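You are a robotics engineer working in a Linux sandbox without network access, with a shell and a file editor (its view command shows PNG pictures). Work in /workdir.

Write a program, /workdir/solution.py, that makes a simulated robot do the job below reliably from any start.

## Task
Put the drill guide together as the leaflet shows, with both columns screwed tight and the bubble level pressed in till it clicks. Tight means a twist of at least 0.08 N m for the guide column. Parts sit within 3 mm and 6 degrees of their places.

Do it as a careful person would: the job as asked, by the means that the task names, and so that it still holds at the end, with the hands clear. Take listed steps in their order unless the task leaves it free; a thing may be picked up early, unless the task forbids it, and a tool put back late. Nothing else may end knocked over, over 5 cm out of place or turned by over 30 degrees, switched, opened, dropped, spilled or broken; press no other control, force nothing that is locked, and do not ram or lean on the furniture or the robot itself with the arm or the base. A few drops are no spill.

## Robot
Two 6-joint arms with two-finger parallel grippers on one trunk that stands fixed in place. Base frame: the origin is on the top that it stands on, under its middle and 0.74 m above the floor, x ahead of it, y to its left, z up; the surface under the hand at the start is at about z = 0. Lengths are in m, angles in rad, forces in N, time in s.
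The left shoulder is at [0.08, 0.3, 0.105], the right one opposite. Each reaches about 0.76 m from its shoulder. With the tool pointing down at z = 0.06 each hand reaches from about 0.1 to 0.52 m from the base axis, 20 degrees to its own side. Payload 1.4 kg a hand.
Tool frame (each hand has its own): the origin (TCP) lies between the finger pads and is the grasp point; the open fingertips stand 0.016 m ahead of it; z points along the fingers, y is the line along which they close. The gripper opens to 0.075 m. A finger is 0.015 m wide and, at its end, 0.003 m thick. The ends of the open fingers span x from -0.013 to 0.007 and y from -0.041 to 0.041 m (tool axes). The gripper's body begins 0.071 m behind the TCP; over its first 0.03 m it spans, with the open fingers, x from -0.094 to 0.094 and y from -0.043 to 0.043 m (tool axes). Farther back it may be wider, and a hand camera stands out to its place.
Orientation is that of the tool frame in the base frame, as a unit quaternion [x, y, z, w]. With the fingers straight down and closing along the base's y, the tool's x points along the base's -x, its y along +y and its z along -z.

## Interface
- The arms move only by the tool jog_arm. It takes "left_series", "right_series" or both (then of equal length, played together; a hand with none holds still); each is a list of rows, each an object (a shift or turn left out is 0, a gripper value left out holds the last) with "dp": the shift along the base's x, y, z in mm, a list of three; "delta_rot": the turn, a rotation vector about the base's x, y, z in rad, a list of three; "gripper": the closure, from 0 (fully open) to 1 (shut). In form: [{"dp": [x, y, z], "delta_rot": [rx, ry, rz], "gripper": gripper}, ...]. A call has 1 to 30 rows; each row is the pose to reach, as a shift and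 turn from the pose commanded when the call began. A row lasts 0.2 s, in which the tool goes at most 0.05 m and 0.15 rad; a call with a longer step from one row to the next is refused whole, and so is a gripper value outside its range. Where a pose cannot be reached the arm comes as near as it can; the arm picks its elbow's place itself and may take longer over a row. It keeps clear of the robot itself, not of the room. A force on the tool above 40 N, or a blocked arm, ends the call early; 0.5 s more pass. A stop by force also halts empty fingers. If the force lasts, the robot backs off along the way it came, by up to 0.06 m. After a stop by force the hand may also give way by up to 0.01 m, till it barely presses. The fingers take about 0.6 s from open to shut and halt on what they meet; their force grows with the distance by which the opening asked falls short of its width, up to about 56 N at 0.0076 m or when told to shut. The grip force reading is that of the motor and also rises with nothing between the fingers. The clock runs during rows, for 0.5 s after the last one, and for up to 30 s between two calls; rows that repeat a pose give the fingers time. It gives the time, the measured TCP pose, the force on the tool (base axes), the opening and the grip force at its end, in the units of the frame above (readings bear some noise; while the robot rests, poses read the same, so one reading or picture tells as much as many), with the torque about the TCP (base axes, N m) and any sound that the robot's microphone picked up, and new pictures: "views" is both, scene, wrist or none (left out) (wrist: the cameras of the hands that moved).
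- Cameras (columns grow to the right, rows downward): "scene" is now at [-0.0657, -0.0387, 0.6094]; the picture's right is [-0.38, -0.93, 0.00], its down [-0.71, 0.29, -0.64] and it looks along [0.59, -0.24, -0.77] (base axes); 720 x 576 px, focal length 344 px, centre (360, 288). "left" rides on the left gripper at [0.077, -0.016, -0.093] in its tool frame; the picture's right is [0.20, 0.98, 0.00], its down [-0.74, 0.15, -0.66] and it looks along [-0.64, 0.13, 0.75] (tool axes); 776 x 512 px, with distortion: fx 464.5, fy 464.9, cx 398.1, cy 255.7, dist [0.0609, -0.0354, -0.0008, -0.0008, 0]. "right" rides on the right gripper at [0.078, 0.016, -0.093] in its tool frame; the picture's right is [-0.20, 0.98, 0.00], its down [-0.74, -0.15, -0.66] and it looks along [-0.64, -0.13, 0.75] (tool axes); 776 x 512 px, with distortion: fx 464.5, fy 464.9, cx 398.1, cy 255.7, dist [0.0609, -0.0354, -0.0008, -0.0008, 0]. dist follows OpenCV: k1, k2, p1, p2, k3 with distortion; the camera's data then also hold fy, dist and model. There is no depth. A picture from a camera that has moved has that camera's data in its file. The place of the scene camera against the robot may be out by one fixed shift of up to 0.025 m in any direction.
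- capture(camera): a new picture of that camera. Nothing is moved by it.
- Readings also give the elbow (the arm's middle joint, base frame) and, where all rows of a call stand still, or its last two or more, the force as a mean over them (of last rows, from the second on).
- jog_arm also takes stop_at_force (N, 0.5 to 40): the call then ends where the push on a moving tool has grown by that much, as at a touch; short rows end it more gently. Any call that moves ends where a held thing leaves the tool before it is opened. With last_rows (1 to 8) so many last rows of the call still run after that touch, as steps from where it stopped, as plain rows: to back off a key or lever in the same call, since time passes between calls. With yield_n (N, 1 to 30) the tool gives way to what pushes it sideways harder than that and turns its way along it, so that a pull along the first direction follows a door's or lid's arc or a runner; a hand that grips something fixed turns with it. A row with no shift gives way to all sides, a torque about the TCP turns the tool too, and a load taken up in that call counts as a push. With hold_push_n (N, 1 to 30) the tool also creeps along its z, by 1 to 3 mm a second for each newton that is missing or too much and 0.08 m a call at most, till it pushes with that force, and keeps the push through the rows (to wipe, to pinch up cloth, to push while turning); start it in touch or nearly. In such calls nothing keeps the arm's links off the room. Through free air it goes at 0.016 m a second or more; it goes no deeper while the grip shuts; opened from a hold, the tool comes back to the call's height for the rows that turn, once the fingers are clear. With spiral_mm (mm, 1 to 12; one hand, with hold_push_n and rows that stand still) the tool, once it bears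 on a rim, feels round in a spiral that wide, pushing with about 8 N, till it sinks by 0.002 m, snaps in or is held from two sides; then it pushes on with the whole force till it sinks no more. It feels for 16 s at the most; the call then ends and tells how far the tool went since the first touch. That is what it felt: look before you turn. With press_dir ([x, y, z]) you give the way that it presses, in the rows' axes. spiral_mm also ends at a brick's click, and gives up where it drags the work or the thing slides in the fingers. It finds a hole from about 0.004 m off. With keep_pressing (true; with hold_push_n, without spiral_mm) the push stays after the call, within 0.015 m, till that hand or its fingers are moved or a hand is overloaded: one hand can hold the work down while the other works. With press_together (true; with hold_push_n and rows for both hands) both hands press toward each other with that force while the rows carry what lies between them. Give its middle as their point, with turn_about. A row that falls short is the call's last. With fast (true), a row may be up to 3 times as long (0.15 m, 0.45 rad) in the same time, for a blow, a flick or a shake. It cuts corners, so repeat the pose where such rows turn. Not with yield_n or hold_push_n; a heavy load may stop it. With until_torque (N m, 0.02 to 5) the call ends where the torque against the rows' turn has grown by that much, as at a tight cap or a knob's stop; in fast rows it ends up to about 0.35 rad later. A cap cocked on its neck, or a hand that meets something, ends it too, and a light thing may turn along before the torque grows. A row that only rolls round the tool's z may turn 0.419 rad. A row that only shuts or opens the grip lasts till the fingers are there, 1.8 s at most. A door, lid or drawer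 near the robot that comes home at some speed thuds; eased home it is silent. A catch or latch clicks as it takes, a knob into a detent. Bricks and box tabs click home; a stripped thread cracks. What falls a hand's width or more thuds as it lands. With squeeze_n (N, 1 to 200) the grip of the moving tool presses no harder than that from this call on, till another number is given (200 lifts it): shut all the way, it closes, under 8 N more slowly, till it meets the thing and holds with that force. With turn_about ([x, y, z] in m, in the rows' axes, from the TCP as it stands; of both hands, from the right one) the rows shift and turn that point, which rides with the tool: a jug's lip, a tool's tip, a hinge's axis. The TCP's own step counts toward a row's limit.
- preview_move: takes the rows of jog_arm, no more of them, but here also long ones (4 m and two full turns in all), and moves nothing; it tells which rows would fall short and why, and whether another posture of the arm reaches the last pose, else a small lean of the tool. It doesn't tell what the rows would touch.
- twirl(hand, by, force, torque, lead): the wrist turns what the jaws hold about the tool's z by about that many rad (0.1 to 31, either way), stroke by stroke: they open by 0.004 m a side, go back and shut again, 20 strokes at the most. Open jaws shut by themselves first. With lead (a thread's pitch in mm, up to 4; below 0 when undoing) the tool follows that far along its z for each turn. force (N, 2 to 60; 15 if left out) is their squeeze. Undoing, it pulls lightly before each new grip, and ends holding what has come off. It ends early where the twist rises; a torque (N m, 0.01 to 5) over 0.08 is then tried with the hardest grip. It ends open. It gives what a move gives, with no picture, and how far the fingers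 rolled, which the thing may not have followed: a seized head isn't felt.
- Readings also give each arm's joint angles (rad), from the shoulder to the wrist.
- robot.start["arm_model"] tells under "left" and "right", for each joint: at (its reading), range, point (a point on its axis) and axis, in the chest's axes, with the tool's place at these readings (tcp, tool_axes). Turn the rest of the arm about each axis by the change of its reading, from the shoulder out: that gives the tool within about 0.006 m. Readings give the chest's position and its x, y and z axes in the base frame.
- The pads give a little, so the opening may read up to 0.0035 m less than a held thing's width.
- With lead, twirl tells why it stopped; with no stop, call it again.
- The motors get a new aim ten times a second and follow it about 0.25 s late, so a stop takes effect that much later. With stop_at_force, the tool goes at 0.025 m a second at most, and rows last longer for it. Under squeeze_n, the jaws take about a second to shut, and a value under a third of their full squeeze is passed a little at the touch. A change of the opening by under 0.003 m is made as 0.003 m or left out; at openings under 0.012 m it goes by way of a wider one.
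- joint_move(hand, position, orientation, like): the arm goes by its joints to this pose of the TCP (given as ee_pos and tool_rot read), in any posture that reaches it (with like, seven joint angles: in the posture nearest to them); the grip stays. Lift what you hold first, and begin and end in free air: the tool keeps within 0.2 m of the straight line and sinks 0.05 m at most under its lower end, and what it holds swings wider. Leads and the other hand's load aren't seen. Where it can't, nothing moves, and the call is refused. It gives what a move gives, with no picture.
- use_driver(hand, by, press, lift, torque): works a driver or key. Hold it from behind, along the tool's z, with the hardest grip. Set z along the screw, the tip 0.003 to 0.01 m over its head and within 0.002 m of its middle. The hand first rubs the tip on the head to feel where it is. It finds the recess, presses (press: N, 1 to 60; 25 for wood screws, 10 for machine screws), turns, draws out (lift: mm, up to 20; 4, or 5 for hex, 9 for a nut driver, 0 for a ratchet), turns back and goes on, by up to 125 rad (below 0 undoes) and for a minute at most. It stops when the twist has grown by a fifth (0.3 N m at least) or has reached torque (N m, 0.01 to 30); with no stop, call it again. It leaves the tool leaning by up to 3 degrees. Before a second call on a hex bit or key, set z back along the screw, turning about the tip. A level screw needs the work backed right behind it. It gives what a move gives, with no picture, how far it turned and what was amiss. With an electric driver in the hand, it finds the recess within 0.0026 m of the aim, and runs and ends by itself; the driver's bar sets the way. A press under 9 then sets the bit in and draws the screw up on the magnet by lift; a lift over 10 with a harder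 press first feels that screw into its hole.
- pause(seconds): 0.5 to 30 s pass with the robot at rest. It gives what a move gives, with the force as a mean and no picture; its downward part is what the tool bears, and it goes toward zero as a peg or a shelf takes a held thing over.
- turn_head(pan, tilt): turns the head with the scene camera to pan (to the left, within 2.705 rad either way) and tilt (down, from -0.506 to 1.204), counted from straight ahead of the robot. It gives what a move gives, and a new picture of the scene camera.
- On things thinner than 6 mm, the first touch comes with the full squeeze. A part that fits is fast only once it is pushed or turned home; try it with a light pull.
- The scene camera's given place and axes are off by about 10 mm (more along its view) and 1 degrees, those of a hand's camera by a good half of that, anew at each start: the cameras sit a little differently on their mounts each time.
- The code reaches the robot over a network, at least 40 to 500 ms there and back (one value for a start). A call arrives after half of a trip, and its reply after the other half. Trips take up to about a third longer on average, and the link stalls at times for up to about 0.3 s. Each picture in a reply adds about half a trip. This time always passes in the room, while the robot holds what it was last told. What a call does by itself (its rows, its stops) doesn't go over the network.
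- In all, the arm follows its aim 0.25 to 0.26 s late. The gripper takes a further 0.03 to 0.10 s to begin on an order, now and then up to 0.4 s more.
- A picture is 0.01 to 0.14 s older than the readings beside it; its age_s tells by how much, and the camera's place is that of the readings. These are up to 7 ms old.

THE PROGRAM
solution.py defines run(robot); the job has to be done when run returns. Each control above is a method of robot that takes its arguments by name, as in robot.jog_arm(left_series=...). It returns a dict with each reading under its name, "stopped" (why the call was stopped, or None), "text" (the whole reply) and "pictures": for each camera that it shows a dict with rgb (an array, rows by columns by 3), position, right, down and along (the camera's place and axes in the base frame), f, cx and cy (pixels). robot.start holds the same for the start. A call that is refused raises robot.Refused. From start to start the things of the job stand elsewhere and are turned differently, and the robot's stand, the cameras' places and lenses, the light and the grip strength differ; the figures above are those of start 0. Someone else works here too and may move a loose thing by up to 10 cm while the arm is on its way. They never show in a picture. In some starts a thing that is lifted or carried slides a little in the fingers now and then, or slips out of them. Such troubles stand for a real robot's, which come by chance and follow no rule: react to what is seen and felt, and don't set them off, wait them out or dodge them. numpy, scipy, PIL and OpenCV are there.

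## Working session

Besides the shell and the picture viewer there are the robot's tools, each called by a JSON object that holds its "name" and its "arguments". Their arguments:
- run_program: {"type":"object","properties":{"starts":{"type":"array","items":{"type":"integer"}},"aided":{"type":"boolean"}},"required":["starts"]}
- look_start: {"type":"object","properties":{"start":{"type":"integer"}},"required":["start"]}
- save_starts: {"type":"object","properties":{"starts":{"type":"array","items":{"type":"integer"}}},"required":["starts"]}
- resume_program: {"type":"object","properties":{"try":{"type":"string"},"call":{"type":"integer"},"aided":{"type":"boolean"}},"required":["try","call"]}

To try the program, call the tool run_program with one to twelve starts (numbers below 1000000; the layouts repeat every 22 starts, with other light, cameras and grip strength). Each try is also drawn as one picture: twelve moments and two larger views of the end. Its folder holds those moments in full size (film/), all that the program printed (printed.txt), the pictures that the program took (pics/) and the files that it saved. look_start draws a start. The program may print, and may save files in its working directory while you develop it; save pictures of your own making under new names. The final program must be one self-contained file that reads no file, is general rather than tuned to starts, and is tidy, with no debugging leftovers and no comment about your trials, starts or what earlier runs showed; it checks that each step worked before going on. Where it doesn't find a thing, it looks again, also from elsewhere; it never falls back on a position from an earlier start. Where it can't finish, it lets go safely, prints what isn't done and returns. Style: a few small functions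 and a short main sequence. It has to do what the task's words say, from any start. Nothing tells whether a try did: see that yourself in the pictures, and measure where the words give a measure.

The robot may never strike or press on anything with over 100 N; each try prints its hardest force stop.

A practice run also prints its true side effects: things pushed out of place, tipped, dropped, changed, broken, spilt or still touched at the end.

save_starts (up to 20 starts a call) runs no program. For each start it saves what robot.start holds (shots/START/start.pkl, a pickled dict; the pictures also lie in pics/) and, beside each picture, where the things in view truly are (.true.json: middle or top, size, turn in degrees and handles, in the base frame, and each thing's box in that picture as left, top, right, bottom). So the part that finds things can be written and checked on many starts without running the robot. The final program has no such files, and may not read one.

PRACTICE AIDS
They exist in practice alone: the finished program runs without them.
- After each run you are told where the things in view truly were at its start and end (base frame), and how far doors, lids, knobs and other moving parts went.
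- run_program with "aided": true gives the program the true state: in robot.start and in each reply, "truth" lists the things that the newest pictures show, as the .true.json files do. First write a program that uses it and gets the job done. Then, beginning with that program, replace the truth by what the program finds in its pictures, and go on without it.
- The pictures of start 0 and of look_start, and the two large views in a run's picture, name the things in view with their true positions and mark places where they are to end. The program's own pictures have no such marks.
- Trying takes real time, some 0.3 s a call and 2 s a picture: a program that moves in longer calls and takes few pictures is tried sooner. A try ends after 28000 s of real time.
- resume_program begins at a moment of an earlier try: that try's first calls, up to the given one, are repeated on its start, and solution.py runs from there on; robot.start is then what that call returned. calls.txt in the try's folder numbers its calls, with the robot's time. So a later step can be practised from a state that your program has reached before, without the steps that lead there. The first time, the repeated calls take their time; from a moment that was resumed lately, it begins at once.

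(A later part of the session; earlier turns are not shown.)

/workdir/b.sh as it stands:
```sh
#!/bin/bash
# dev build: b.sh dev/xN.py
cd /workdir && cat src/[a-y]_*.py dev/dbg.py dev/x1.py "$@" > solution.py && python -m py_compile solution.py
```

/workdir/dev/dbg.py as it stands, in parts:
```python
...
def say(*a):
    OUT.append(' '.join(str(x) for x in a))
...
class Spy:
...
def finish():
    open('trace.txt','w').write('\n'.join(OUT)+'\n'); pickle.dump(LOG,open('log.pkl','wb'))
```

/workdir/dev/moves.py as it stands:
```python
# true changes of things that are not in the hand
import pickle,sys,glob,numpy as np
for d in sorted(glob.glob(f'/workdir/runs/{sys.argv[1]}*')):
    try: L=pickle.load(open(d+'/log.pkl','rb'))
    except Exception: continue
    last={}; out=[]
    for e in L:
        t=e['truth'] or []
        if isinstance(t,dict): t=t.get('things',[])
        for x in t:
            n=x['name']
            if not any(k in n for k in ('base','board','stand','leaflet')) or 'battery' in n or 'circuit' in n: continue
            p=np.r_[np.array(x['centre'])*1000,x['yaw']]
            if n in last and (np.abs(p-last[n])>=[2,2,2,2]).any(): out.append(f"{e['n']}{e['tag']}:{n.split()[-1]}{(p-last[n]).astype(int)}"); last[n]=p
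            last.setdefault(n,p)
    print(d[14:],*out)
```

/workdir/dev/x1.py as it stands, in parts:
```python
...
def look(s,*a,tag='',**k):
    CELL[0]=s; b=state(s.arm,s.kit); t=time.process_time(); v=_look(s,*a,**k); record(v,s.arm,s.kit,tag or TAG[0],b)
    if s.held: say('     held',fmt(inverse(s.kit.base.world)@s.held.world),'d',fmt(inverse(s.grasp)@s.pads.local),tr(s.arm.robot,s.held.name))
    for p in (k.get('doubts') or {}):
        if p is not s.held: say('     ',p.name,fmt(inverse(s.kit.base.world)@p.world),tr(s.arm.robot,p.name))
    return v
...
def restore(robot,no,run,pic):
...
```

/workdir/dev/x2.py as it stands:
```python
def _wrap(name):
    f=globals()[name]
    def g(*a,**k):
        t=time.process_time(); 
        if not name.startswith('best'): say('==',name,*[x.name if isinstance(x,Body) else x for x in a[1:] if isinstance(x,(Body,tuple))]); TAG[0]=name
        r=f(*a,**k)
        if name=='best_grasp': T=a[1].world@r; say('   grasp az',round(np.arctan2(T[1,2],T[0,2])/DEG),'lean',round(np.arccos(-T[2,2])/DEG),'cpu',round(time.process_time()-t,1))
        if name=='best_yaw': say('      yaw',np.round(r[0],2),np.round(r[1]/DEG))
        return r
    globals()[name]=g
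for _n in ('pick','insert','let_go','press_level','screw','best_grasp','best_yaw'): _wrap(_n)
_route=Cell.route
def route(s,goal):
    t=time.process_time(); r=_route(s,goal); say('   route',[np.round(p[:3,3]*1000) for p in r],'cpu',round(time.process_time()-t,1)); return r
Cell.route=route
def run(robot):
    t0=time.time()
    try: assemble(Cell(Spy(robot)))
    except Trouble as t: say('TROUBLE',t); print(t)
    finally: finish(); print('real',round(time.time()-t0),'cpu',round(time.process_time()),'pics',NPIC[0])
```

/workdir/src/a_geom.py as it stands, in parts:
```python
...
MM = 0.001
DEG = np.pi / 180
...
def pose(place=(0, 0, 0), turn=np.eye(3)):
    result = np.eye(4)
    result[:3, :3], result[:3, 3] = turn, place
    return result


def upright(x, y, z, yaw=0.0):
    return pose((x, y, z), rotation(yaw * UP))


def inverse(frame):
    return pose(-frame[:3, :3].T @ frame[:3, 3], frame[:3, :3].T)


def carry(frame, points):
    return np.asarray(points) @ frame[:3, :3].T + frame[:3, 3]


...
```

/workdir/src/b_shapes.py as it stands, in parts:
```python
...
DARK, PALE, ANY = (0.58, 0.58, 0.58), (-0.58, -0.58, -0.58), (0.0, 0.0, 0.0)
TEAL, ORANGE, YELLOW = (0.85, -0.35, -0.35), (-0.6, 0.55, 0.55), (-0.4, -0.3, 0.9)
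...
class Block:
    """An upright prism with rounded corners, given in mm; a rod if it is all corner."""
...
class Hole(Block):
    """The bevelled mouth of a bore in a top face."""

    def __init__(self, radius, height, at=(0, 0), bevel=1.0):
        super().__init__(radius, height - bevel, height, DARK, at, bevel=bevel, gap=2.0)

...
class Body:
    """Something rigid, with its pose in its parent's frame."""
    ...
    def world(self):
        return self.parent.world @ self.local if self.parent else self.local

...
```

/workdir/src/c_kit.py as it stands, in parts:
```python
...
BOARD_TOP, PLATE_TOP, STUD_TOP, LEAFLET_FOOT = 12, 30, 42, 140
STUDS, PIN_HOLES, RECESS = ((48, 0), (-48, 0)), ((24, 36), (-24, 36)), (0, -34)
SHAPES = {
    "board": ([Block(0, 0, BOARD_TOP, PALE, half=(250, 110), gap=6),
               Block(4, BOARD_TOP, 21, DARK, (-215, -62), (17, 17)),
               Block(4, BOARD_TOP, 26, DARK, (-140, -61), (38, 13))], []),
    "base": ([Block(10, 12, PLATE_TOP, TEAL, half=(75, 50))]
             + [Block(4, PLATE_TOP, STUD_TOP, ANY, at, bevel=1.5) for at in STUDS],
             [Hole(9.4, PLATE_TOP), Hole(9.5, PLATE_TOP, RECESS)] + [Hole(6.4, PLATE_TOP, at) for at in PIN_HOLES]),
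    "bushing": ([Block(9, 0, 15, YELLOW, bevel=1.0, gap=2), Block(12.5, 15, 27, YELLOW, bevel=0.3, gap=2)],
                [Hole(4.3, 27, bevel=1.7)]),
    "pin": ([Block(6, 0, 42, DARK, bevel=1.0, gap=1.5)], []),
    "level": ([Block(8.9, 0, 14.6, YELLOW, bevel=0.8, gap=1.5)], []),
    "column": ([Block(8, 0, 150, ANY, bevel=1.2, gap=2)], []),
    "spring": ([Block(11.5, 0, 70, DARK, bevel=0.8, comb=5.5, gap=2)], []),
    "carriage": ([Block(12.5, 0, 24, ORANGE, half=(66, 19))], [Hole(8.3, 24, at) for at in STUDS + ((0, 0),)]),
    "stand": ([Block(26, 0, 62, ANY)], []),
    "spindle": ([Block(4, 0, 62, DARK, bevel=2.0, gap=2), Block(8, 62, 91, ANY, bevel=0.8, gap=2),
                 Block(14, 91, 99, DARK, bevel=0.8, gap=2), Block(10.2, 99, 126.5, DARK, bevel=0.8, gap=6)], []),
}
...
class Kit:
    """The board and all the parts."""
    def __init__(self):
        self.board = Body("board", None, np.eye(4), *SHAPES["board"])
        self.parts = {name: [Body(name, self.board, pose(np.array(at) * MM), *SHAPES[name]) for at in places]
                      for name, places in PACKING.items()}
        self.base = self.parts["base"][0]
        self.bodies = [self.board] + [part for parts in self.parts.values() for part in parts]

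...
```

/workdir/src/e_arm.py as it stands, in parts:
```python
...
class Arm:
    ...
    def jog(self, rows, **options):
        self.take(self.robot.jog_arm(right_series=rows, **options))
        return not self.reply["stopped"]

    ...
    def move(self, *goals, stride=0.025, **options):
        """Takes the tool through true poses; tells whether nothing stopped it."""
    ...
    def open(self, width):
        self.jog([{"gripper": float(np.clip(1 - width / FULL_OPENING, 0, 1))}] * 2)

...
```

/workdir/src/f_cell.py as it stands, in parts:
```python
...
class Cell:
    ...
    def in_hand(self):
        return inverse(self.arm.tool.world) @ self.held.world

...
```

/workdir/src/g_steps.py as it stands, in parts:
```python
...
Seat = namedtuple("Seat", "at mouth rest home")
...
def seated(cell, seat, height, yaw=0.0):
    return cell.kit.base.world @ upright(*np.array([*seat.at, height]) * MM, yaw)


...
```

View /workdir/dev/m1.png

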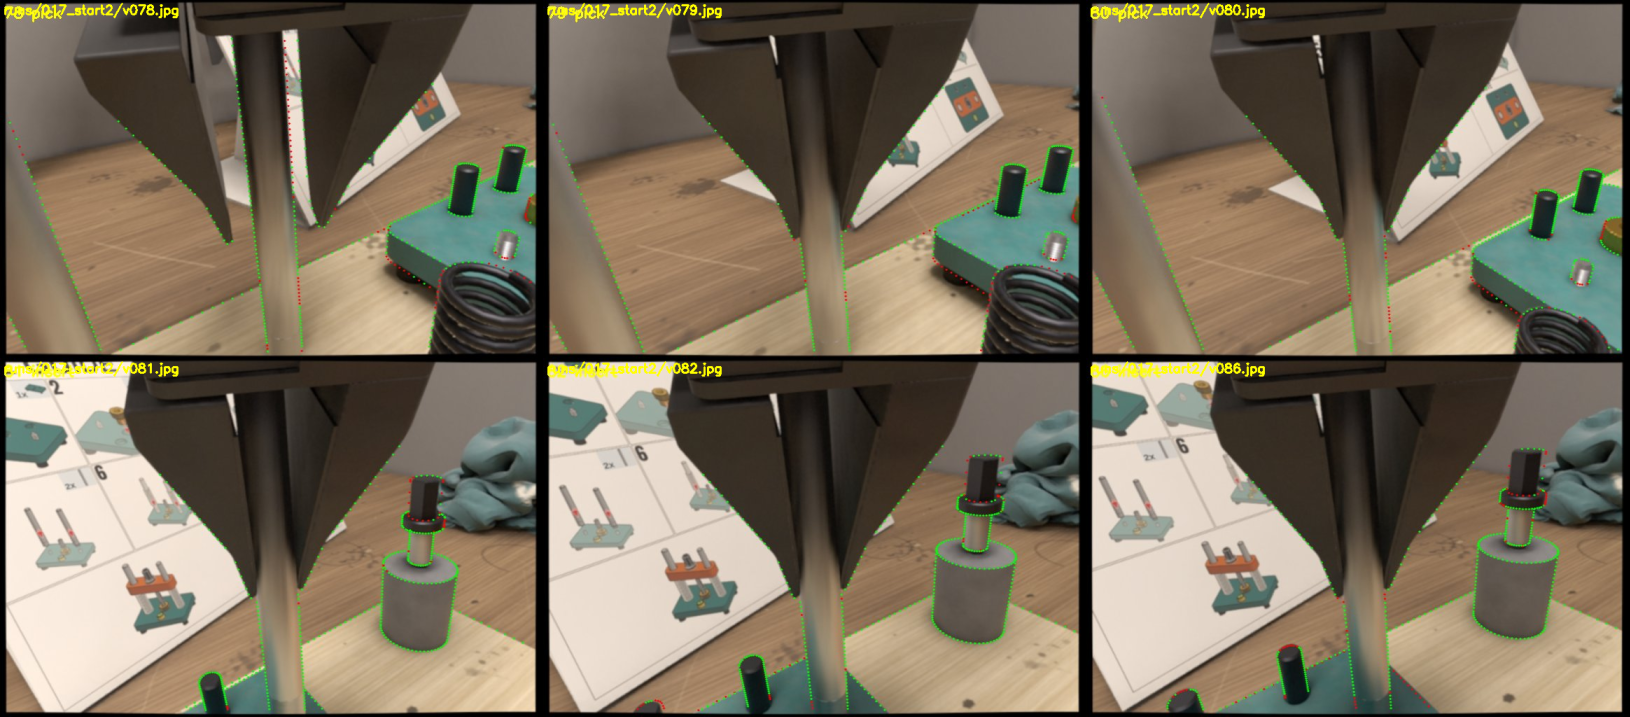

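```bash
cd /workdir && awk '/== insert column/{c++} c==1' runs/017_start2/trace.txt | cut -c1-250 | sed 's/ e column \[ *1[^]]*\] y[^ ]* t[0-9] |//' | head -52; echo; awk '/== insert column/{c++} c==1' runs/017_start0/trace.txt | cut -c1-250 | sed 's/ e column \[ *1[^]]*\] y[^ ]* t[0-9] |//' | head -36
```

```text
== insert column Seat(at=(48, 0), mouth=42, rest=36, home=30)
      yaw 0.99 -1.0
   route [array([ 397., -147.,  195.]), array([ 451., -116.,  152.])] cpu 0.3
  [198] t206 n9 dp[147.1 -65.9  82.3] dr[ 1.  -0.6 -2.1]  -> [ 396.6 -147.6  194.1] F[-3.   0.3 -3.9] M[-0.02 -0.01  0.  ] w15.4 gf30.3
  [199] t208 n5 dp[ 53.3  30.8 -43.1] dr[0.9 0.1 1.1]  -> [ 449.7 -117.1  151.5] F[-3.4 -1.6 -3.9] M[-0.04 -0.01  0.01] w15.4 gf30.1
  pic81 insert tcp[ 449.5 -123.5  153.6] off[-0.2 -6.4  2.1] sk[-2.  -1.1  0.4] boar32/1.00 base18/1.00 pin47/0.96 colu62/0.98 stan115/0.96 spin106/0.76
     held [45.5 -8.3 61.9] r[-0.3  1.6 -1.2] d [-0.1  0.1  0. ] r[ 0.1  0.3 -0.1] e column [ 452. -115.  147.] y-2.0 t3
  [201] t210 n4 dp[  0.4   7.9 -16.9] dr[ 0.3 -1.6 -0.1]  -> [ 449.6 -109.5  133.4] F[4.4 0.7 0.5] M[-0.03  0.07  0.01] w15.4 gf30.5
  pic82 insert tcp[ 448.7 -116.   134.5] off[-0.9 -6.5  1.1] sk[-1.9 -1.2  0.4] boar34/0.74 base26/1.00 pin52/0.94 pin12/0.25 colu62/0.90 stan116/1.00 spin105/0.77
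     held [46.9  0.6 42.8] r[ 0.5  0.2 -1. ] d [-0.1  0.   0.1] r[ 0.1  0.  -0. ] e column [ 452. -108.  129.] y-2.0 t2
  [203] t212 n2 dp[0.5 0.1 1.3] dr[-0.3 -0.1 -0.1]  -> [ 450.3 -109.   135.3] F[-1.8 -1.  -3.5] M[ 0.01 -0.01  0.03] w15.4 gf30.7
  pic83 insert tcp[ 449.  -115.5  136.3] off[-1.3 -6.5  1. ] sk[-1.8 -1.4  0.4] boar33/1.00 base23/1.00 pin51/0.94 colu62/0.94 stan116/0.97 spin106/0.78
     held [47.9  1.5 44.6] r[ 0.6 -0.1 -1. ] d [-0.1  0.1  0.1] r[ 0.1  0.  -0.1] e column [ 453. -107.  131.] y-2.0 t2
  [205] t213 n2 dp[ 0.2 -0.5  0.2] dr[-0.3  0.1 -0.1]  -> [ 451.  -109.6  136.5] F[ 3.9  2.  -1. ] M[ 0.01  0.03 -0.01] w15.4 gf29.8
  pic84 insert tcp[ 449.2 -116.2  137.2] off[-1.8 -6.6  0.7] sk[-1.8 -1.3  0.4] boar33/1.00 base24/1.00 pin51/0.94 colu62/0.90 stan116/0.98 spin106/0.77
     held [48.   0.1 45.5] r[ 0.  -0.1 -1.4] d [-0.1  0.1  0.1] r[ 0.1  0.1 -0.1] e column [ 453. -108.  131.] y-2.0 t2
  [207] t215 n4 dp[ 0.1 -0.1 -8. ] dr[-0.   0.1  0.2] stop_at_force=15 -> [ 450.3 -109.9  130.6] F[2.7 0.6 5.4] M[-0.13  0.06  0.04] w15.4 gf30.5
  pic85 insert tcp[ 448.7 -116.4  132.7] off[-1.6 -6.5  2.1] sk[-1.7 -1.5  0.5] boar34/0.71 base27/1.00 pin52/0.94 pin13/0.31 colu62/0.89 stan116/1.00 spin103/0.80
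     held [48.2  0.3 40.9] r[ 0.3 -0.5 -1.4] d [-0.1  0.   0.1] r[ 0.1 -0.  -0. ] e column [ 453. -108.  127.] y-2.0 t2
  [209] t216 n3 dp[ 0.5  0.1 -6.4] dr[-0.2  0.5  0.2] stop_at_force=15 -> [ 450.2 -110.   126.7] F[-1.5 -3.1  7.4] M[ 0.56 -0.34  0.03] w15.4 gf29.9
  pic86 insert tcp[ 448.6 -116.6  128.1] off[-1.6 -6.6  1.4] sk[-1.6 -2.   0.2] boar36/0.67 base30/0.67 pin52/0.79 pin21/0.71 colu62/0.84 stan116/1.00 spin102/0.69
     held [48.6  0.3 36.4] r[ 0.5 -0.7 -1.3] d [-0.2  0.   0.1] r[ 0.1 -0.2 -0.1] e column [ 453. -108.  123.] y-2.0 t2
== let_go column Seat(at=(48, 0), mouth=42, rest=36, home=30)
  [211] t218 n2 dp[0 0 0] dr[0. 0. 0.] g0.55  -> [ 443.7 -112.3  126.3] F[-5.6 -4.1  5.2] M[ 0.21 -0.33  0.05] w34.0 gf0.1
== screw column Seat(at=(48, 0), mouth=42, rest=36, home=30)
  [212] t220 n5 dp[ 6.4 -1.1  1.9] dr[ 1.8 -1.6 10.6]  -> [ 449.9 -111.7  127.9] F[-6.6 -2.3  4. ] M[ 0.1  -0.31 -0.03] w34.0 gf0.1
  pic87 screw tcp[ 447.8 -115.8  129.7] off[-2.1 -4.1  1.8] sk[-1.8 -1.6  0.2] boar26/0.81 base33/0.61 pin52/0.21 pin38/1.00 colu134/0.27 stan115/0.99 spin108/0.55
      column [48.  0. 36.] r[-0.  -0.  -1.3] e column [ 454. -112.  122.] y3.0 t0
  [214] t221 n2 dp[ 1.1 -3.9 -0.1] dr[-0.4 -0.9  0.5]  -> [ 452.7 -112.6  127.9] F[-3.7 -0.9  4.5] M[-0.02 -0.29 -0.06] w34.0 gf0.0
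  [215] t224 n4 dp[0 0 0] dr[0. 0. 0.] g1.00 squeeze_n=18 -> [ 453.3 -110.7  127.9] F[ 0.8 -1.1  6.4] M[ 0.06  0.18 -0.01] w15.6 gf16.9
  [216] t230 n27 dp[-6.1  0.5 -0.1] dr[ -3.3   4.3 -89.8]  -> [ 458.6 -112.6  126.7] F[-2.2 -2.5  0.3] M[ 0.18 -0.12  0.04] w15.6 gf16.9
  [217] t231 n2 dp[0 0 0] dr[0. 0. 0.] g0.60  -> [ 455.8 -112.9  126.2] F[-3.1 -1.9 -1.3] M[ 0.   -0.02 -0.01] w29.6 gf0.0
  [218] t237 n26 dp[-4.8 -2.7  1.6] dr[ 4.2 -2.2 89.6]  -> [ 449.7 -114.9  127.7] F[-2.3 -0.2 -0.6] M[-0.05 -0.01 -0.04] w29.6 gf0.0
  pic88 screw tcp[ 447.8 -116.1  130.4] off[-1.9 -1.2  2.7] sk[-1.9 -0.9 -0.5] boar34/0.26 base32/0.19 pin52/0.15 pin41/1.00 colu106/0.25 stan115/0.90 spin108/0.80
      column [48.  0. 36.] r[-0.  -0.  -1.3] e column [ 458. -113.  122.] y-88.0 t0
  [220] t238 n2 dp[ 1.6 -4.2 -0.8] dr[ 0.6 -0.2  0.5]  -> [ 450.7 -119.5  125. ] F[3.1 1.3 2.6] M[-0.06 -0.04 -0.02] w29.6 gf0.0
  [221] t241 n4 dp[0 0 0] dr[0. 0. 0.] g1.00 squeeze_n=18 -> [ 454.8 -119.5  126.5] F[ 1.6 -0.1  1.1] M[-0.03  0.16 -0.01] w15.6 gf17.2
  [222] t247 n26 dp[-7.2  5.8  0.4] dr[ -1.2   3.5 -89.7]  -> [ 450.6 -111.6  125.3] F[ 2.  -0.3 -1.1] M[-0.18  0.    0.06] w15.6 gf16.8
  [223] t248 n2 dp[0 0 0] dr[0. 0. 0.] g0.60  -> [ 445.1 -113.2  125.6] F[ 1.7 -0.4 -1.2] M[ 0.02 -0.06  0.03] w29.6 gf0.1
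  [224] t252 n15 dp[ 6.2 -5.9  1.3] dr[ 0.7 -3.5 89.6]  -> [ 449.6 -119.6  128.1] F[-2.6 -0.7 -2. ] M[ 0.   -0.03  0.02] w29.6 gf0.0
  pic89 screw tcp[ 446.6 -119.8  129.8] off[-3.  -0.2  1.7] sk[-2.  -1.5 -0.8] boar33/0.39 base37/0.14 pin52/0.44 pin46/0.98 colu108/0.14 stan115/1.00 spin108/0.70
      column [48.  0. 36.] r[-0.  -0.  -1.3] e column [ 457. -113.  122.] y-177.0 t0
  [226] t253 n2 dp[ 3.1 -1.1 -0.2] dr[0.4 0.5 0.7]  -> [ 453.5 -120.1  127.7] F[-2.4 -1.3 -0.5] M[-0.03 -0.02 -0.03] w29.6 gf0.0
  [227] t255 n4 dp[0 0 0] dr[0. 0. 0.] g1.00 squeeze_n=18 -> [ 455.5 -120.2  127.3] F[-1.6 -0.1 -0.1] M[-0.01  0.06  0.01] w15.6 gf13.7
  [228] t262 n27 dp[-6.5  4.8  0.6] dr[ -2.2   3.6 -90. ]  -> [ 450.9 -112.6  125.8] F[ 0.7 -0.1 -0.1] M[-0.15  0.08  0.07] w15.6 gf14.0
  [229] t263 n2 dp[0 0 0] dr[0. 0. 0.] g0.60  -> [ 451.4 -112.5  125.7] F[-1.3 -0.8 -0.9] M[ 0.01 -0.02  0.02] w29.6 gf0.0
  [230] t267 n15 dp[ 1.3 -8.2  2.2] dr[ 1.2 -3.4 89.4]  -> [ 448.4 -124.5  131. ] F[-0.6 -0.3  0.2] M[-0.04  0.01 -0.02] w29.6 gf0.1
  pic90 screw tcp[ 443.5 -123.   131.1] off[-4.9  1.5  0.1] sk[-1.7 -1.9 -1.4] boar30/0.47 base39/0.28 pin53/0.60 pin48/0.96 colu113/0.91 stan115/0.99 spin108/0.51
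      column [48.  -0.  36.2] r[-0.  -0.  -1.3] e column [ 457. -113.  121.] y93.0 t0
  [232] t268 n3 dp[ 7.4  3.8 -1.3] dr[0.6 1.2 1.3]  -> [ 454.7 -120.5  129.6] F[-3.8 -0.7 -0.8] M[-0.01 -0.03 -0.01] w29.6 gf0.1
  [233] t271 n4 dp[0 0 0] dr[0. 0. 0.] g1.00 squeeze_n=18 -> [ 455.7 -120.7  129.3] F[-1.5 -1.1  0.1] M[-0.08 -0.17 -0.01] w15.6 gf17.6
  [234] t277 n27 dp[-3.7  5.4  0.4] dr[ -3.1   2.6 -89.9]  -> [ 451.3 -113.   127.3] F[ 3.   1.7 -0.3] M[0.01 0.08 0.07] w15.6 gf17.7

== insert column Seat(at=(48, 0), mouth=42, rest=36, home=30)
      yaw 0.99 5.0
   route [array([ 382., -116.,  161.]), array([ 464., -111.,  151.])] cpu 0.1
  [199] t234 n7 dp[114.3 -54.6  48.8] dr[ 0.7 -0.5  2.4]  -> [ 379.7 -116.8  165.4] F[-2.3 -1.3 -3.8] M[-0.02 -0.03  0.03] w15.3 gf30.7
  [200] t236 n5 dp[ 82.    5.7 -11.1] dr[0.8 0.  3.2]  -> [ 462.5 -110.5  153.5] F[-3.2 -0.1 -3.4] M[ 0.   -0.02  0.  ] w15.3 gf30.6
  pic82 insert tcp[ 461.5 -113.6  153.3] off[-1.  -3.1 -0.2] sk[-0.2  2.6 -1.4] boar27/0.89 base19/0.84 pin45/0.96 colu60/0.95 stan115/0.92 spin107/0.69
     held [45.5 -1.2 62.6] r[0.9 1.2 5.4] d [-0.   0.1  0. ] r[ 0.1  0.3 -0. ] e column [ 462. -109.  148.] y0.0 t1
  [202] t238 n4 dp[  1.    2.3 -17.6] dr[-0.9 -1.1 -0.5]  -> [ 462.6 -107.7  134.8] F[ 3.4  1.1 -1.5] M[-0.02  0.02  0.01] w15.3 gf30.5
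  pic83 insert tcp[ 460.9 -110.9  131.9] off[-1.7 -3.2 -2.9] sk[-0.2  1.9 -2.4] boar23/1.00 base33/1.00 pin52/0.94 pin35/0.97 colu60/0.95 stan115/0.98 spin108/0.36
     held [46.5  0.9 41.1] r[0.5 0.2 4.3] d [-0.  0.  0.] r[ 0.1  0.1 -0. ] e column [ 463. -108.  128.] y0.0 t2
  [204] t240 n2 dp[ 0.7 -0.1  2.3] dr[-0.3 -0.1  0.4]  -> [ 463.4 -107.4  137.9] F[-1.6  0.1 -3.1] M[ 0.02 -0.02  0.  ] w15.3 gf30.6
  pic84 insert tcp[ 461.4 -110.3  135.1] off[-2.  -2.9 -2.8] sk[-0.2  2.  -2.5] boar34/0.68 base31/1.00 pin52/0.90 pin29/1.00 colu60/0.90 stan115/0.99 spin108/0.36
     held [48.   0.8 44.3] r[ 0.  -0.5  4.4] d [-0.   0.1  0. ] r[ 0.1  0.3 -0. ] e column [ 463. -108.  132.] y0.0 t2
  [206] t242 n2 dp[ 0.4 -0.5  0.4] dr[-0.   0.3  0.4]  -> [ 463.3 -108.6  139.2] F[-2.7 -0.6 -4.1] M[-0.04 -0.05 -0.01] w15.3 gf30.4
  pic85 insert tcp[ 460.8 -110.2  136.9] off[-2.5 -1.6 -2.3] sk[-0.2  1.8 -2.3] boar34/0.68 base30/1.00 pin52/0.92 pin29/1.00 colu60/0.95 stan115/0.99 spin108/0.35
     held [47.3  1.  46.1] r[ 0.1 -0.4  4.8] d [-0.1  0.1  0. ] r[ 0.1  0.2 -0.1] e column [ 463. -108.  133.] y0.0 t2
  [208] t244 n2 dp[ 0.7 -0.6 -0.7] dr[-0.1  0.3  0.1]  -> [ 464.9 -108.9  138.6] F[-4.3 -1.4 -4.6] M[ 0.   -0.04  0.04] w15.3 gf30.9
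  pic86 insert tcp[ 462.  -109.7  136.4] off[-2.9 -0.8 -2.2] sk[-0.2  1.9 -2.3] boar34/0.68 base30/1.00 pin53/0.92 pin29/1.00 colu60/0.90 stan115/0.98 spin107/0.40
     held [48.1  1.3 45.7] r[-0.  -0.2  5.1] d [-0.  0.  0.] r[ 0.1  0.2 -0. ] e column [ 464. -107.  133.] y1.0 t2
  [210] t245 n2 dp[ 0.  -0.8 -0.4] dr[ 0.   0.1 -0.1]  -> [ 464.9 -108.9  138.8] F[-2.6 -1.  -4.4] M[ 0.02 -0.01  0.01] w15.3 gf30.4
  pic87 insert tcp[ 462.  -109.7  136.5] off[-2.9 -0.8 -2.3] sk[-0.2  1.9 -2.3] boar34/0.68 base30/1.00 pin53/0.92 pin29/1.00 colu60/0.92 stan115/1.00 spin107/0.36
     held [48.2  1.4 45.7] r[ 0.  -0.2  5.1] d [-0.1  0.   0. ] r[ 0.1  0.1 -0.1] e column [ 464. -107.  133.] y1.0 t2
  [212] t247 n4 dp[-0.  -1.3 -8. ] dr[-0.   0.2 -0.1] stop_at_force=15 -> [ 465.1 -110.4  130.6] F[ 2.3  1.  -0.8] M[-0.02  0.   -0.01] w15.3 gf30.2
  pic88 insert tcp[ 462.3 -111.1  128.1] off[-2.8 -0.7 -2.5] sk[-0.2  1.8 -2.2] boar23/1.00 base35/1.00 pin53/0.94 pin41/1.00 colu60/0.87 stan115/0.99 spin108/0.34
     held [48.1  0.  37.3] r[0.1 0.1 5. ] d [-0.  0.  0.] r[ 0.1  0.1 -0. ] e column [ 464. -109.  125.] y0.0 t2
  [214] t249 n2 dp[-0.3  0.1 -2.8] dr[-0.1 -0.1  0. ] stop_at_force=15 -> [ 465.4 -110.   129. ] F[ 0.6 -0.1  0.6] M[ 0.49 -0.8   0.  ] w15.3 gf30.7
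  pic89 insert tcp[ 462.5 -110.5  126.7] off[-2.9 -0.5 -2.3] sk[-0.2  1.7 -2.4] boar22/1.00 base36/0.78 pin53/0.81 pin43/0.88 colu60/0.90 stan115/1.00 spin108/0.42
     held [48.4  0.7 35.9] r[ 0.4 -0.5  4.9] d [-0.1  0.   0. ] r[ 0.2  0.  -0.1] e column [ 465. -109.  123.] y1.0 t1
== let_go column Seat(at=(48, 0), mouth=42, rest=36, home=30)
  [216] t251 n2 dp[0 0 0] dr[0. 0. 0.] g0.55  -> [ 462.1 -110.6  128.8] F[ 1.4 -0.2  2. ] M[0.01 0.03 0.04] w34.3 gf0.2
== screw column Seat(at=(48, 0), mouth=42, rest=36, home=30)
  [217] t252 n3 dp[ 3.5 -0.8  3.1] dr[ 1.  -0.5  4.1]  -> [ 469.3 -110.4  132.8] F[-6.5 -1.2 -2.9] M[ 0.   -0.03 -0.01] w34.3 gf0.0
  pic90 screw tcp[ 466.8 -110.2  131.5] off[-2.5  0.2 -1.3] sk[-0.2  1.9 -2.6] boar21/1.00 base31/1.00 pin53/0.92 pin37/1.00 colu125/0.97 stan105/0.99 spin107/0.40
      column [48. -0. 36.] r[-0.  -0.   4.9] e column [ 465. -111.  122.] y4.0 t0
  [219] t254 n2 dp[-3.3 -1.6 -1.9] dr[-0.5  0.6  0.9]  -> [ 466.9 -111.4  131.1] F[-4.   0.  -0.7] M[ 0.01 -0.05 -0.02] w34.3 gf0.1
  [220] t257 n4 dp[0 0 0] dr[0. 0. 0.] g1.00 squeeze_n=18 -> [ 465.9 -111.5  130.5] F[2.3 0.3 0.9] M[-0.04 -0.11  0.  ] w15.6 gf17.3
```

```bash
cd /workdir && cat > dev/held.py <<'EOF'
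# estimated minus true centre of the held part, in the base's frame (true base pose from the log)
exec(open('/workdir/dev/env.py').read())
H=dict(bushing=13.5,pin=21,level=7.5,column=75,spring=35,carriage=12,spindle=63.2)
KEY=dict(bushing='bushing',pin='fence pin',level='level',column='column',spring='spring',carriage='carriage',spindle='spindle')
def things(e):
    t=e['truth'] or []
    return t.get('things',[]) if isinstance(t,dict) else t
for d in sorted(glob.glob(f'/workdir/runs/{sys.argv[1]}*')):
    L=pickle.load(open(d+'/log.pkl','rb')); kit=Kit(); tool=Body('tool'); pads=Body('pads',tool); al=kit.bodies+[tool,Body('camera',tool),pads]
    TB=None; cur=None; print(d[14:],end='')
    for e in L:
        for b,(nm,par,loc) in zip(al,e['after']): b.parent=al[par] if par is not None else None; b.local=loc
        for x in things(e):
            if x['name']=='drill guide parts board': TB=upright(*x['centre'][:2],0,x['yaw']*DEG)
        held=[b for b in kit.bodies if b.parent is pads]
        if not held or TB is None: cur=None; continue
        b=held[0]; est=carry(TB@inverse(kit.board.world)@b.world,np.array([0,0,H[b.name]*MM]))
        c=[x for x in things(e) if KEY[b.name] in x['name']]
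        if not c: continue
        x=min(c,key=lambda x:np.linalg.norm(x['centre']-est))
        if cur is not b: print(f'\n  {e["n"]} {b.name}',end=' '); cur=b
        err=(est-x['centre'])*1000; tilt=np.arccos(min(1,b.world[2,2]))/DEG
        print(f"({err[0]:.0f},{err[1]:.0f},{err[2]:.1f}|{tilt:.0f}/{x['tilt']})",end='')
    print()
EOF
python dev/held.py 017 | sed 's/-0\([,|]\)/0\1/g' | cut -c1-200
```

```text
017_start0
  10 bushing (0,3,-1.1|1/0)(-1,1,-1.4|0/0)(0,2,-1.4|1/0)(-1,1,-1.3|0/1)(-1,1,-0.5|0/1)(0,2,-1.5|0/1)(0,2,-1.5|0/1)(0,2,-1.4|0/0)(0,2,-0.7|0/0)(0,2,-0.8|0/0)
  26 pin (0,3,-0.5|0/0)(0,1,-0.9|0/1)(-1,1,-0.3|1/0)(0,2,-0.5|1/0)(-1,1,-0.8|0/0)(-1,1,-1.3|0/0)(-1,2,-0.8|0/1)
  39 pin (0,3,0.4|0/0)(0,2,-0.1|0/1)(0,2,-0.7|0/0)(0,2,-0.7|0/0)(0,2,-0.1|0/0)(0,2,-0.1|0/0)(-1,1,0.1|0/0)(-1,2,-0.4|0/0)
  53 level (-1,-1,-0.2|0/0)(-1,1,0.4|1/1)(-1,1,-0.2|0/0)(-1,1,0.3|0/0)(-1,1,0.4|0/0)
  67 carriage (0,-2,-0.5|2/2)(-2,-1,-0.2|1/0)(-2,-1,-0.2|0/0)(-1,-1,-0.7|0/0)(-1,-2,-0.7|0/0)(-1,-1,-0.4|0/0)(-1,-1,-0.0|0/0)(0,-1,-0.2|0/0)
  81 column (-1,-1,0.3|2/3)(-1,-5,1.6|1/1)(-3,-3,0.1|1/2)(-2,-2,-0.7|1/2)(-3,-2,0.1|0/2)(-3,-3,-0.3|0/2)(-2,-3,-0.3|0/2)(-2,-2,-0.7|0/2)(-3,-2,-0.1|1/1)
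017_start1
  10 bushing (1,-1,-0.0|0/0)(-1,0,0.5|0/1)(0,0,0.5|0/1)(-1,0,-0.2|0/0)(-1,0,0.5|0/0)(-1,0,0.4|0/0)(0,0,0.4|0/0)(-1,0,0.1|0/1)(-1,0,-0.1|0/1)
  25 pin (1,1,0.1|0/0)(0,1,-0.6|1/1)(0,1,-0.5|0/0)(0,1,-0.6|1/0)(0,2,-0.5|0/0)(0,1,-1.2|0/1)(0,1,-0.4|0/1)(0,2,-1.1|0/1)
  39 pin (0,0,-0.5|0/0)(0,1,-0.4|0/0)(0,1,-0.1|0/0)(0,0,-0.5|0/0)(0,0,-0.3|0/0)
  50 level (1,1,-0.6|0/0)(0,0,0.8|1/1)(-1,0,0.5|0/0)(0,0,1.2|0/0)
  63 carriage (0,-1,-0.1|2/2)(-1,0,-0.5|1/0)(-2,-1,-0.3|1/0)(-3,-1,-0.7|1/0)(-2,-1,-0.9|0/1)(-3,-1,-0.9|0/1)
  75 column (-1,-2,-0.8|2/4)(-1,-3,-0.6|1/1)(-2,-2,-0.2|0/2)(-2,-3,-0.8|0/1)(-2,-2,-0.8|0/2)(-2,-2,-0.2|0/2)(-2,-2,-0.5|0/2)(-2,-2,-0.4|0/2)(-3,-2,-0.6|1/1)
017_start2
  10 bushing (1,0,0.8|0/1)(1,0,0.4|1/1)(1,1,0.3|0/1)(0,0,-0.2|0/1)(0,0,-0.2|0/0)(0,1,-0.1|0/0)(1,0,0.5|0/0)(0,1,-0.3|0/1)
  24 pin (1,1,-0.2|1/0)(0,1,-0.7|0/0)(0,1,-0.5|1/0)(-1,1,-0.6|0/0)(0,1,-0.8|0/0)
  35 pin (1,2,-0.2|1/0)(0,1,-0.6|0/0)(0,1,-0.9|1/0)(0,1,-0.6|1/0)(0,2,-0.2|0/0)(0,2,-0.7|0/0)(0,2,-0.7|0/0)(1,1,-0.9|0/0)(1,1,-0.6|0/0)
  50 level (0,0,0.3|0/0)(0,0,0.0|1/1)(-1,0,0.2|0/0)(0,0,0.4|0/0)(0,0,0.7|0/0)(0,0,-0.2|0/0)(-1,0,0.4|0/0)(0,0,0.4|0/0)
  67 carriage (0,-1,-0.8|2/2)(0,-2,-0.1|1/0)(-2,-1,-0.5|0/1)(-1,-1,-1.0|1/1)(-1,-1,-0.2|0/0)(-1,-1,-0.9|0/1)(-2,-1,-1.1|0/1)
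  80 column (0,-1,0.3|2/4)(0,-5,1.9|2/3)(-1,-4,0.8|1/2)(-1,-5,0.6|1/2)(-1,-4,1.5|0/2)(-2,-5,0.9|1/2)(-2,-5,0.4|1/2)
017_start3
  10 bushing (0,3,-0.5|0/0)(0,2,-1.8|0/1)(0,2,-1.3|0/1)(0,2,-1.2|0/1)(0,2,-1.0|0/1)(0,2,-1.4|0/1)(0,3,-1.7|0/1)(0,2,-1.5|0/1)(0,2,-1.7|0/1)(0,2,-1.7|0/1)
  26 pin (0,3,-0.7|1/1)(1,1,-0.3|0/1)(0,2,-0.1|1/0)(-1,2,-1.0|1/0)(-1,2,-1.0|1/0)(0,2,-0.5|0/1)(-1,1,-0.7|1/1)(0,2,-0.7|1/1)
  40 pin (0,2,-0.4|1/1)(1,2,-0.3|1/1)(0,2,-0.2|1/0)(0,2,-0.3|1/0)(0,2,-0.2|1/0)(0,2,-0.5|0/1)(0,2,-0.4|0/1)(0,2,-0.4|0/1)(0,2,-0.6|0/0)
  55 level (0,0,-0.6|0/0)(0,1,0.2|1/1)(-1,1,0.2|0/0)(0,1,-0.2|0/0)(0,1,0.0|0/0)
  69 carriage (-1,-1,-0.0|2/2)(-1,-1,-0.6|1/1)(-1,-1,-0.1|1/1)(0,-1,-0.8|0/0)(0,-1,-0.5|0/0)(0,0,-0.8|0/0)(0,0,-0.9|0/0)(1,0,-0.4|0/0)
  83 column (-1,0,0.4|2/3)(0,-5,2.3|1/1)(-2,-4,1.5|1/1)(-1,-3,0.5|1/1)(-3,-4,-0.6|1/2)(-2,-3,-0.3|0/2)(-2,-3,0.1|0/2)(-3,-3,-0.2|0/2)
017_start4
  10 bushing (0,-2,0.6|0/0)(0,0,-0.2|1/0)(-1,0,0.6|0/1)(0,0,0.4|0/1)(0,0,-0.2|0/1)(0,0,-0.3|0/1)
  22 pin (1,1,0.1|0/0)(0,1,-0.4|1/0)(0,1,-0.5|1/0)(-1,2,-0.9|1/0)(0,2,-0.4|0/0)(-1,2,-1.0|0/0)(0,2,-0.7|0/0)
  35 pin (1,-1,-0.0|1/0)(0,0,0.1|0/0)(0,1,-0.1|1/0)(0,0,-0.3|0/0)(-1,1,-0.6|0/0)
  46 level (0,1,0.1|0/0)(0,0,0.7|0/0)(0,0,0.6|0/0)(0,0,0.2|0/0)
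  59 carriage (-1,0,-0.4|2/2)(-1,-1,-0.3|1/0)(-1,-1,-0.8|1/1)(-2,-1,0.1|1/1)(-2,-1,0.0|0/1)
  70 column (-1,-2,-0.4|2/3)(-1,-2,-0.6|1/0)(-2,-1,-0.3|1/1)(-2,-2,-1.0|0/1)(-3,-2,-0.5|0/2)
017_start5
  10 bushing (0,-1,1.0|0/0)(0,-1,0.6|0/0)(0,-1,0.4|1/1)(-1,-1,0.5|0/0)(-1,0,0.5|0/1)(-1,0,0.6|0/1)(0,0,-0.1|0/1)(-1,-1,0.2|0/1)(0,-1,0.0|0/1)
  25 pin (0,1,-0.8|1/0)(0,0,0.2|0/0)(-1,0,-0.7|0/0)(0,1,-0.6|1/0)(0,1,-0.9|1/0)(-1,1,-0.3|0/1)(-1,1,-0.8|0/0)
  38 pin (0,1,-0.3|0/0)(0,0,-0.4|0/1)(-1,1,-0.2|0/0)(-1,1,-0.8|1/0)(0,1,-0.4|0/1)(0,1,-0.0|0/0)(0,1,-0.2|0/0)
  51 level (-1,0,0.4|0/0)(0,0,-0.1|1/1)(-1,0,0.4|0/0)(-1,0,0.4|0/1)(-1,0,0.6|0/1)(0,0,-0.1|0/0)(0,0,0.4|0/1)
  67 carriage (0,-1,-0.7|2/2)(-1,-2,-0.5|1/0)(-1,-2,-0.5|0/1)(0,-1,-0.4|0/1)(-1,-1,-0.6|0/1)(0,-1,-0.7|0/1)
  79 column (0,-2,-0.3|2/3)(0,-4,0.7|2/1)(-2,-2,-0.1|1/1)(-2,-3,0.1|0/1)(-2,-3,-0.5|0/2)(-2,-4,-0.4|0/1)
```

```bash
cd /workdir
time python dev/dims.py 017_start0:4,017_start1:4,017_start3:4,017_start4:4,017_start5:4,016:1
```

```text
('base', 'hole', 28, 'back', '') 1152 seen 1.00 med 0.03 mad 0.11
('base', 'hole', 28, 'front', '') 1075 seen 1.00 med -0.27 mad 0.16
('base', 'hole', 30, 'front', '') 584 seen 0.99 med -0.40 mad 0.10
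('base', 'rim', 12, 'front', '') 2138 seen 0.58 med -0.89 mad 0.55
('base', 'rim', 30, 'back', '') 6765 seen 1.00 med 0.01 mad 0.06
('base', 'rim', 30, 'front', '') 2354 seen 1.00 med -0.01 mad 0.05
('base', 'rim', 32, 'front', '') 576 seen 1.00 med 0.23 mad 0.41
('base', 'rim', 40, 'back', '') 549 seen 1.00 med -0.11 mad 0.18
('base', 'rim', 42, 'back', '') 227 seen 1.00 med 0.29 mad 0.11
('base', 'side', 0) 379 seen 1.00 med -0.08 mad 0.08
('base', 'side', 1) 776 seen 1.00 med 0.00 mad 0.11
('board', 'rim', 0, 'front', 'x') 100 seen 0.71 med -1.57 mad 0.12
('board', 'rim', 0, 'front', 'y') 549 seen 0.58 med -1.03 mad 0.54
('board', 'rim', 12, 'back', 'x') 765 seen 1.00 med -0.03 mad 0.07
('board', 'rim', 12, 'back', 'y') 3535 seen 0.91 med -0.02 mad 0.06
('board', 'rim', 12, 'front', 'x') 318 seen 1.00 med -0.08 mad 0.16
('board', 'rim', 12, 'front', 'y') 1124 seen 1.00 med -0.04 mad 0.18
('board', 'rim', 20, 'back', 'x') 168 seen 0.96 med 0.12 mad 0.12
('board', 'rim', 20, 'back', 'y') 183 seen 1.00 med -0.15 mad 0.13
('board', 'rim', 20, 'front', 'x') 135 seen 1.00 med 0.15 mad 0.31
('board', 'rim', 20, 'front', 'y') 129 seen 1.00 med 0.08 mad 0.11
('board', 'rim', 26, 'back', 'x') 191 seen 0.98 med 0.19 mad 0.08
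('board', 'rim', 26, 'back', 'y') 256 seen 1.00 med -0.16 mad 0.15
('board', 'rim', 26, 'front', 'x') 101 seen 0.99 med 0.10 mad 0.13
('board', 'rim', 26, 'front', 'y') 422 seen 1.00 med 0.27 mad 0.11
('board', 'side', 0) 226 seen 0.96 med 0.35 mad 0.34
('bushing', 'hole', 26, 'back', '') 429 seen 1.00 med 0.11 mad 0.09
('bushing', 'hole', 26, 'front', '') 323 seen 1.00 med 0.19 mad 0.24
('bushing', 'hole', 28, 'front', '') 63 seen 0.98 med -0.08 mad 0.09
('bushing', 'rim', 0, 'front', '') 133 seen 0.93 med 0.01 mad 0.15
('bushing', 'rim', 16, 'front', '') 706 seen 0.95 med 0.09 mad 0.11
('bushing', 'rim', 26, 'back', '') 1011 seen 0.99 med -0.01 mad 0.11
('bushing', 'rim', 28, 'back', '') 384 seen 1.00 med -0.06 mad 0.08
('bushing', 'side', 12) 370 seen 1.00 med 0.37 mad 0.12
('bushing', 'side', 13) 68 seen 1.00 med 0.34 mad 0.11
('bushing', 'side', 9) 38 seen 1.00 med -0.32 mad 0.25
('carriage', 'hole', 24, 'back', '') 1292 seen 0.99 med -0.14 mad 0.10
('carriage', 'hole', 24, 'front', '') 1314 seen 0.97 med 0.04 mad 0.12
('carriage', 'rim', 0, 'front', '') 1499 seen 0.90 med -0.27 mad 0.13
('carriage', 'rim', 24, 'back', '') 2250 seen 0.94 med -0.00 mad 0.11
('carriage', 'rim', 24, 'front', '') 1319 seen 0.91 med 0.02 mad 0.09
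('carriage', 'side', 0) 675 seen 0.90 med -0.06 mad 0.13
('column', 'rim', 0, 'front', '') 151 seen 0.98 med 0.02 mad 0.10
('column', 'rim', 150, 'back', '') 137 seen 0.69 med 0.24 mad 0.37
('column', 'rim', 150, 'front', '') 82 seen 0.68 med 0.38 mad 0.32
('column', 'rim', 2, 'front', '') 650 seen 0.77 med 0.11 mad 0.20
('column', 'side', 8) 9049 seen 0.96 med -0.01 mad 0.07
('level', 'rim', 0, 'front', '') 224 seen 0.99 med -0.00 mad 0.05
('level', 'rim', 14, 'back', '') 312 seen 0.85 med 0.31 mad 0.27
('level', 'side', 9) 229 seen 1.00 med -0.03 mad 0.07
('pin', 'rim', 0, 'front', '') 163 seen 0.88 med 0.02 mad 0.08
('pin', 'rim', 40, 'back', '') 941 seen 0.92 med -0.16 mad 0.12
('pin', 'rim', 42, 'back', '') 1320 seen 0.93 med 0.06 mad 0.06
('pin', 'side', 6) 5881 seen 0.93 med -0.14 mad 0.10
('spindle', 'rim', 100, 'back', '') 618 seen 0.88 med -0.20 mad 0.33
('spindle', 'rim', 100, 'front', '') 583 seen 0.87 med 0.95 mad 0.72
('spindle', 'rim', 126, 'back', '') 381 seen 0.96 med -0.08 mad 0.15
('spindle', 'rim', 126, 'front', '') 72 seen 0.62 med 0.46 mad 0.11
('spindle', 'rim', 60, 'back', '') 91 seen 0.75 med -0.06 mad 0.47
('spindle', 'rim', 62, 'back', '') 72 seen 0.99 med 0.17 mad 0.35
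('spindle', 'rim', 62, 'front', '') 1259 seen 0.96 med 0.33 mad 0.30
('spindle', 'rim', 92, 'back', '') 38 seen 0.97 med 0.62 mad 0.13
('spindle', 'rim', 92, 'front', '') 1475 seen 0.95 med 0.41 mad 0.34
('spindle', 'rim', 98, 'back', '') 199 seen 1.00 med -0.08 mad 0.31
('spindle', 'side', 10) 428 seen 0.75 med 0.07 mad 0.16
('spindle', 'side', 14) 571 seen 0.97 med -0.02 mad 0.56
('spindle', 'side', 4) 274 seen 0.51 med 0.01 mad 0.56
('spindle', 'side', 8) 2100 seen 0.97 med -0.03 mad 0.73
('spring', 'rim', 0, 'front', '') 431 seen 1.00 med -0.87 mad 0.25
('spring', 'rim', 70, 'back', '') 441 seen 1.00 med -0.07 mad 0.18
('spring', 'side', 11) 128 seen 0.95 med -0.19 mad 0.10
('spring', 'side', 12) 1604 seen 0.95 med -0.10 mad 0.08
('stand', 'rim', 0, 'front', '') 2710 seen 1.00 med -0.20 mad 0.11
('stand', 'rim', 62, 'back', '') 1867 seen 0.96 med 0.08 mad 0.12
('stand', 'rim', 62, 'front', '') 2220 seen 0.97 med -0.10 mad 0.10
('stand', 'side', 26) 3853 seen 0.98 med -0.12 mad 0.17
real	0m20.828s
user	0m20.879s
sys	0m0.933s
```

```bash
cd /workdir && python - <<'EOF'
p='src/c_kit.py'; s=open(p).read()
s=s.replace('Block(0, 0, BOARD_TOP, PALE','Block(0, 1, BOARD_TOP, PALE').replace('Block(10, 12, PLATE_TOP, TEAL','Block(10, 13.3, PLATE_TOP, TEAL')
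s=s.replace('[Hole(9.4, PLATE_TOP), Hole(9.5, PLATE_TOP, RECESS)] + [Hole(6.4, PLATE_TOP, at) for at in PIN_HOLES]','[Hole(9.3, PLATE_TOP, at) for at in ((0, 0), RECESS)] + [Hole(6.3, PLATE_TOP, at) for at in PIN_HOLES]')
s=s.replace('Block(12.5, 15, 27, YELLOW, bevel=0.3','Block(12.8, 15, 27, YELLOW, bevel=0.6').replace('Block(6, 0, 42, DARK, bevel=1.0','Block(5.9, 0, 42, DARK, bevel=0.9').replace('Block(8.9, 0, 14.6,','Block(8.9, 0, 15,')
s=s.replace('Block(11.5, 0, 70, DARK','Block(11.4, 1, 70, DARK').replace('Block(10.2, 99, 126.5','Block(10.2, 95, 126.5').replace('Block(26, 0, 62, ANY)','Block(25.9, 0, 62, ANY)')
open(p,'w').write(s)
p='src/b_shapes.py'; s=open(p).read(); s=s.replace('def __init__(self, radius, height, at=(0, 0), bevel=1.0):','def __init__(self, radius, height, at=(0, 0), bevel=0.8):'); open(p,'w').write(s)
EOF
cat > dev/x3.py <<'EOF'
def run(robot):
    try:
        c=restore(Spy(robot),3,'017_start3',32); a=c.arm; pin=c.held; seat=Seat((24,36),30,16,16)
        def goal(h,dx=0,dy=0): return pose((dx*MM,dy*MM,0))@seated(c,seat,h)@inverse(c.in_hand())
        a.jog([{}]*2,hold_push_n=4,spiral_mm=3,press_dir=[0,0,-1]); c.look()
        for dx,dy in ((0,2),(2,0),(0,-2.5),(-2,-2)):
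            a.move(goal(34)); c.look()
            for k in range(2): a.move(goal(32.5,dx,dy),stride=.004); c.look()
            a.move(goal(26,dx,dy),stride=.004,stop_at_force=15); c.look()
            a.jog([{}]*2,hold_push_n=4,spiral_mm=3,press_dir=[0,0,-1]); c.look()
    except Trouble as t: say('TROUBLE',t); print(t)
    finally: finish()
EOF
./b.sh dev/x2.py dev/x3.py
```

```text
(no output)
```

{"name": "resume_program", "arguments": {"try": "017_start3", "call": 71, "aided": true}}

```text
start 3: the program ran to its end; ended at 204 s after 42 calls; force stops 0; side effects: guide pin1 is still touched; picture: runs/018_start3/film.png
truly, at the start (base frame, m): drill guide base middle [0.409, -0.118, 0.033], turned 0.0 degrees; guide bushing middle [0.195, -0.212, 0.026], turned 0.0 degrees; fence pin middle [0.247, -0.211, 0.033], turned 0.0 degrees; fence pin middle [0.293, -0.211, 0.033], turned 0.0 degrees; return spring middle [0.221, -0.147, 0.047], turned 0.0 degrees; return spring middle [0.286, -0.147, 0.047], turned 0.0 degrees; guide carriage middle [0.589, -0.159, 0.024], turned 0.0 degrees; drill spindle middle [0.609, -0.079, 0.079], turned 0.0 degrees; bubble level middle [0.55, -0.216, 0.02], turned 0.0 degrees; guide column middle [0.184, -0.085, 0.087], turned 0.0 degrees; guide column middle [0.259, -0.084, 0.087], turned 0.0 degrees; drill guide leaflet middle [0.425, 0.13, 0.133], turned 16.0 degrees; drill guide parts board middle [0.409, -0.148, 0.013], turned 0.0 degrees; bit stand middle [0.609, -0.079, 0.043], turned 0.0 degrees
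truly, at the end (base frame, m): drill guide base middle [0.409, -0.118, 0.033], turned 0.0 degrees; guide bushing middle [0.409, -0.119, 0.041], turned 1.0 degrees; fence pin middle [0.247, -0.211, 0.033], turned 0.0 degrees; fence pin middle [0.431, -0.084, 0.063], turned -1.0 degrees; return spring middle [0.221, -0.147, 0.047], turned 0.0 degrees; return spring middle [0.286, -0.147, 0.047], turned 0.0 degrees; guide carriage middle [0.589, -0.159, 0.024], turned 0.0 degrees; drill spindle middle [0.609, -0.079, 0.079], turned 0.0 degrees; bubble level middle [0.55, -0.216, 0.02], turned 0.0 degrees; guide column middle [0.184, -0.085, 0.087], turned 0.0 degrees; guide column middle [0.259, -0.084, 0.087], turned 0.0 degrees; drill guide parts board middle [0.409, -0.148, 0.013], turned 0.0 degrees; bit stand middle [0.609, -0.079, 0.043], turned 0.0 degrees; drill guide leaflet middle [0.425, 0.13, 0.133], turned 16.0 degrees
```

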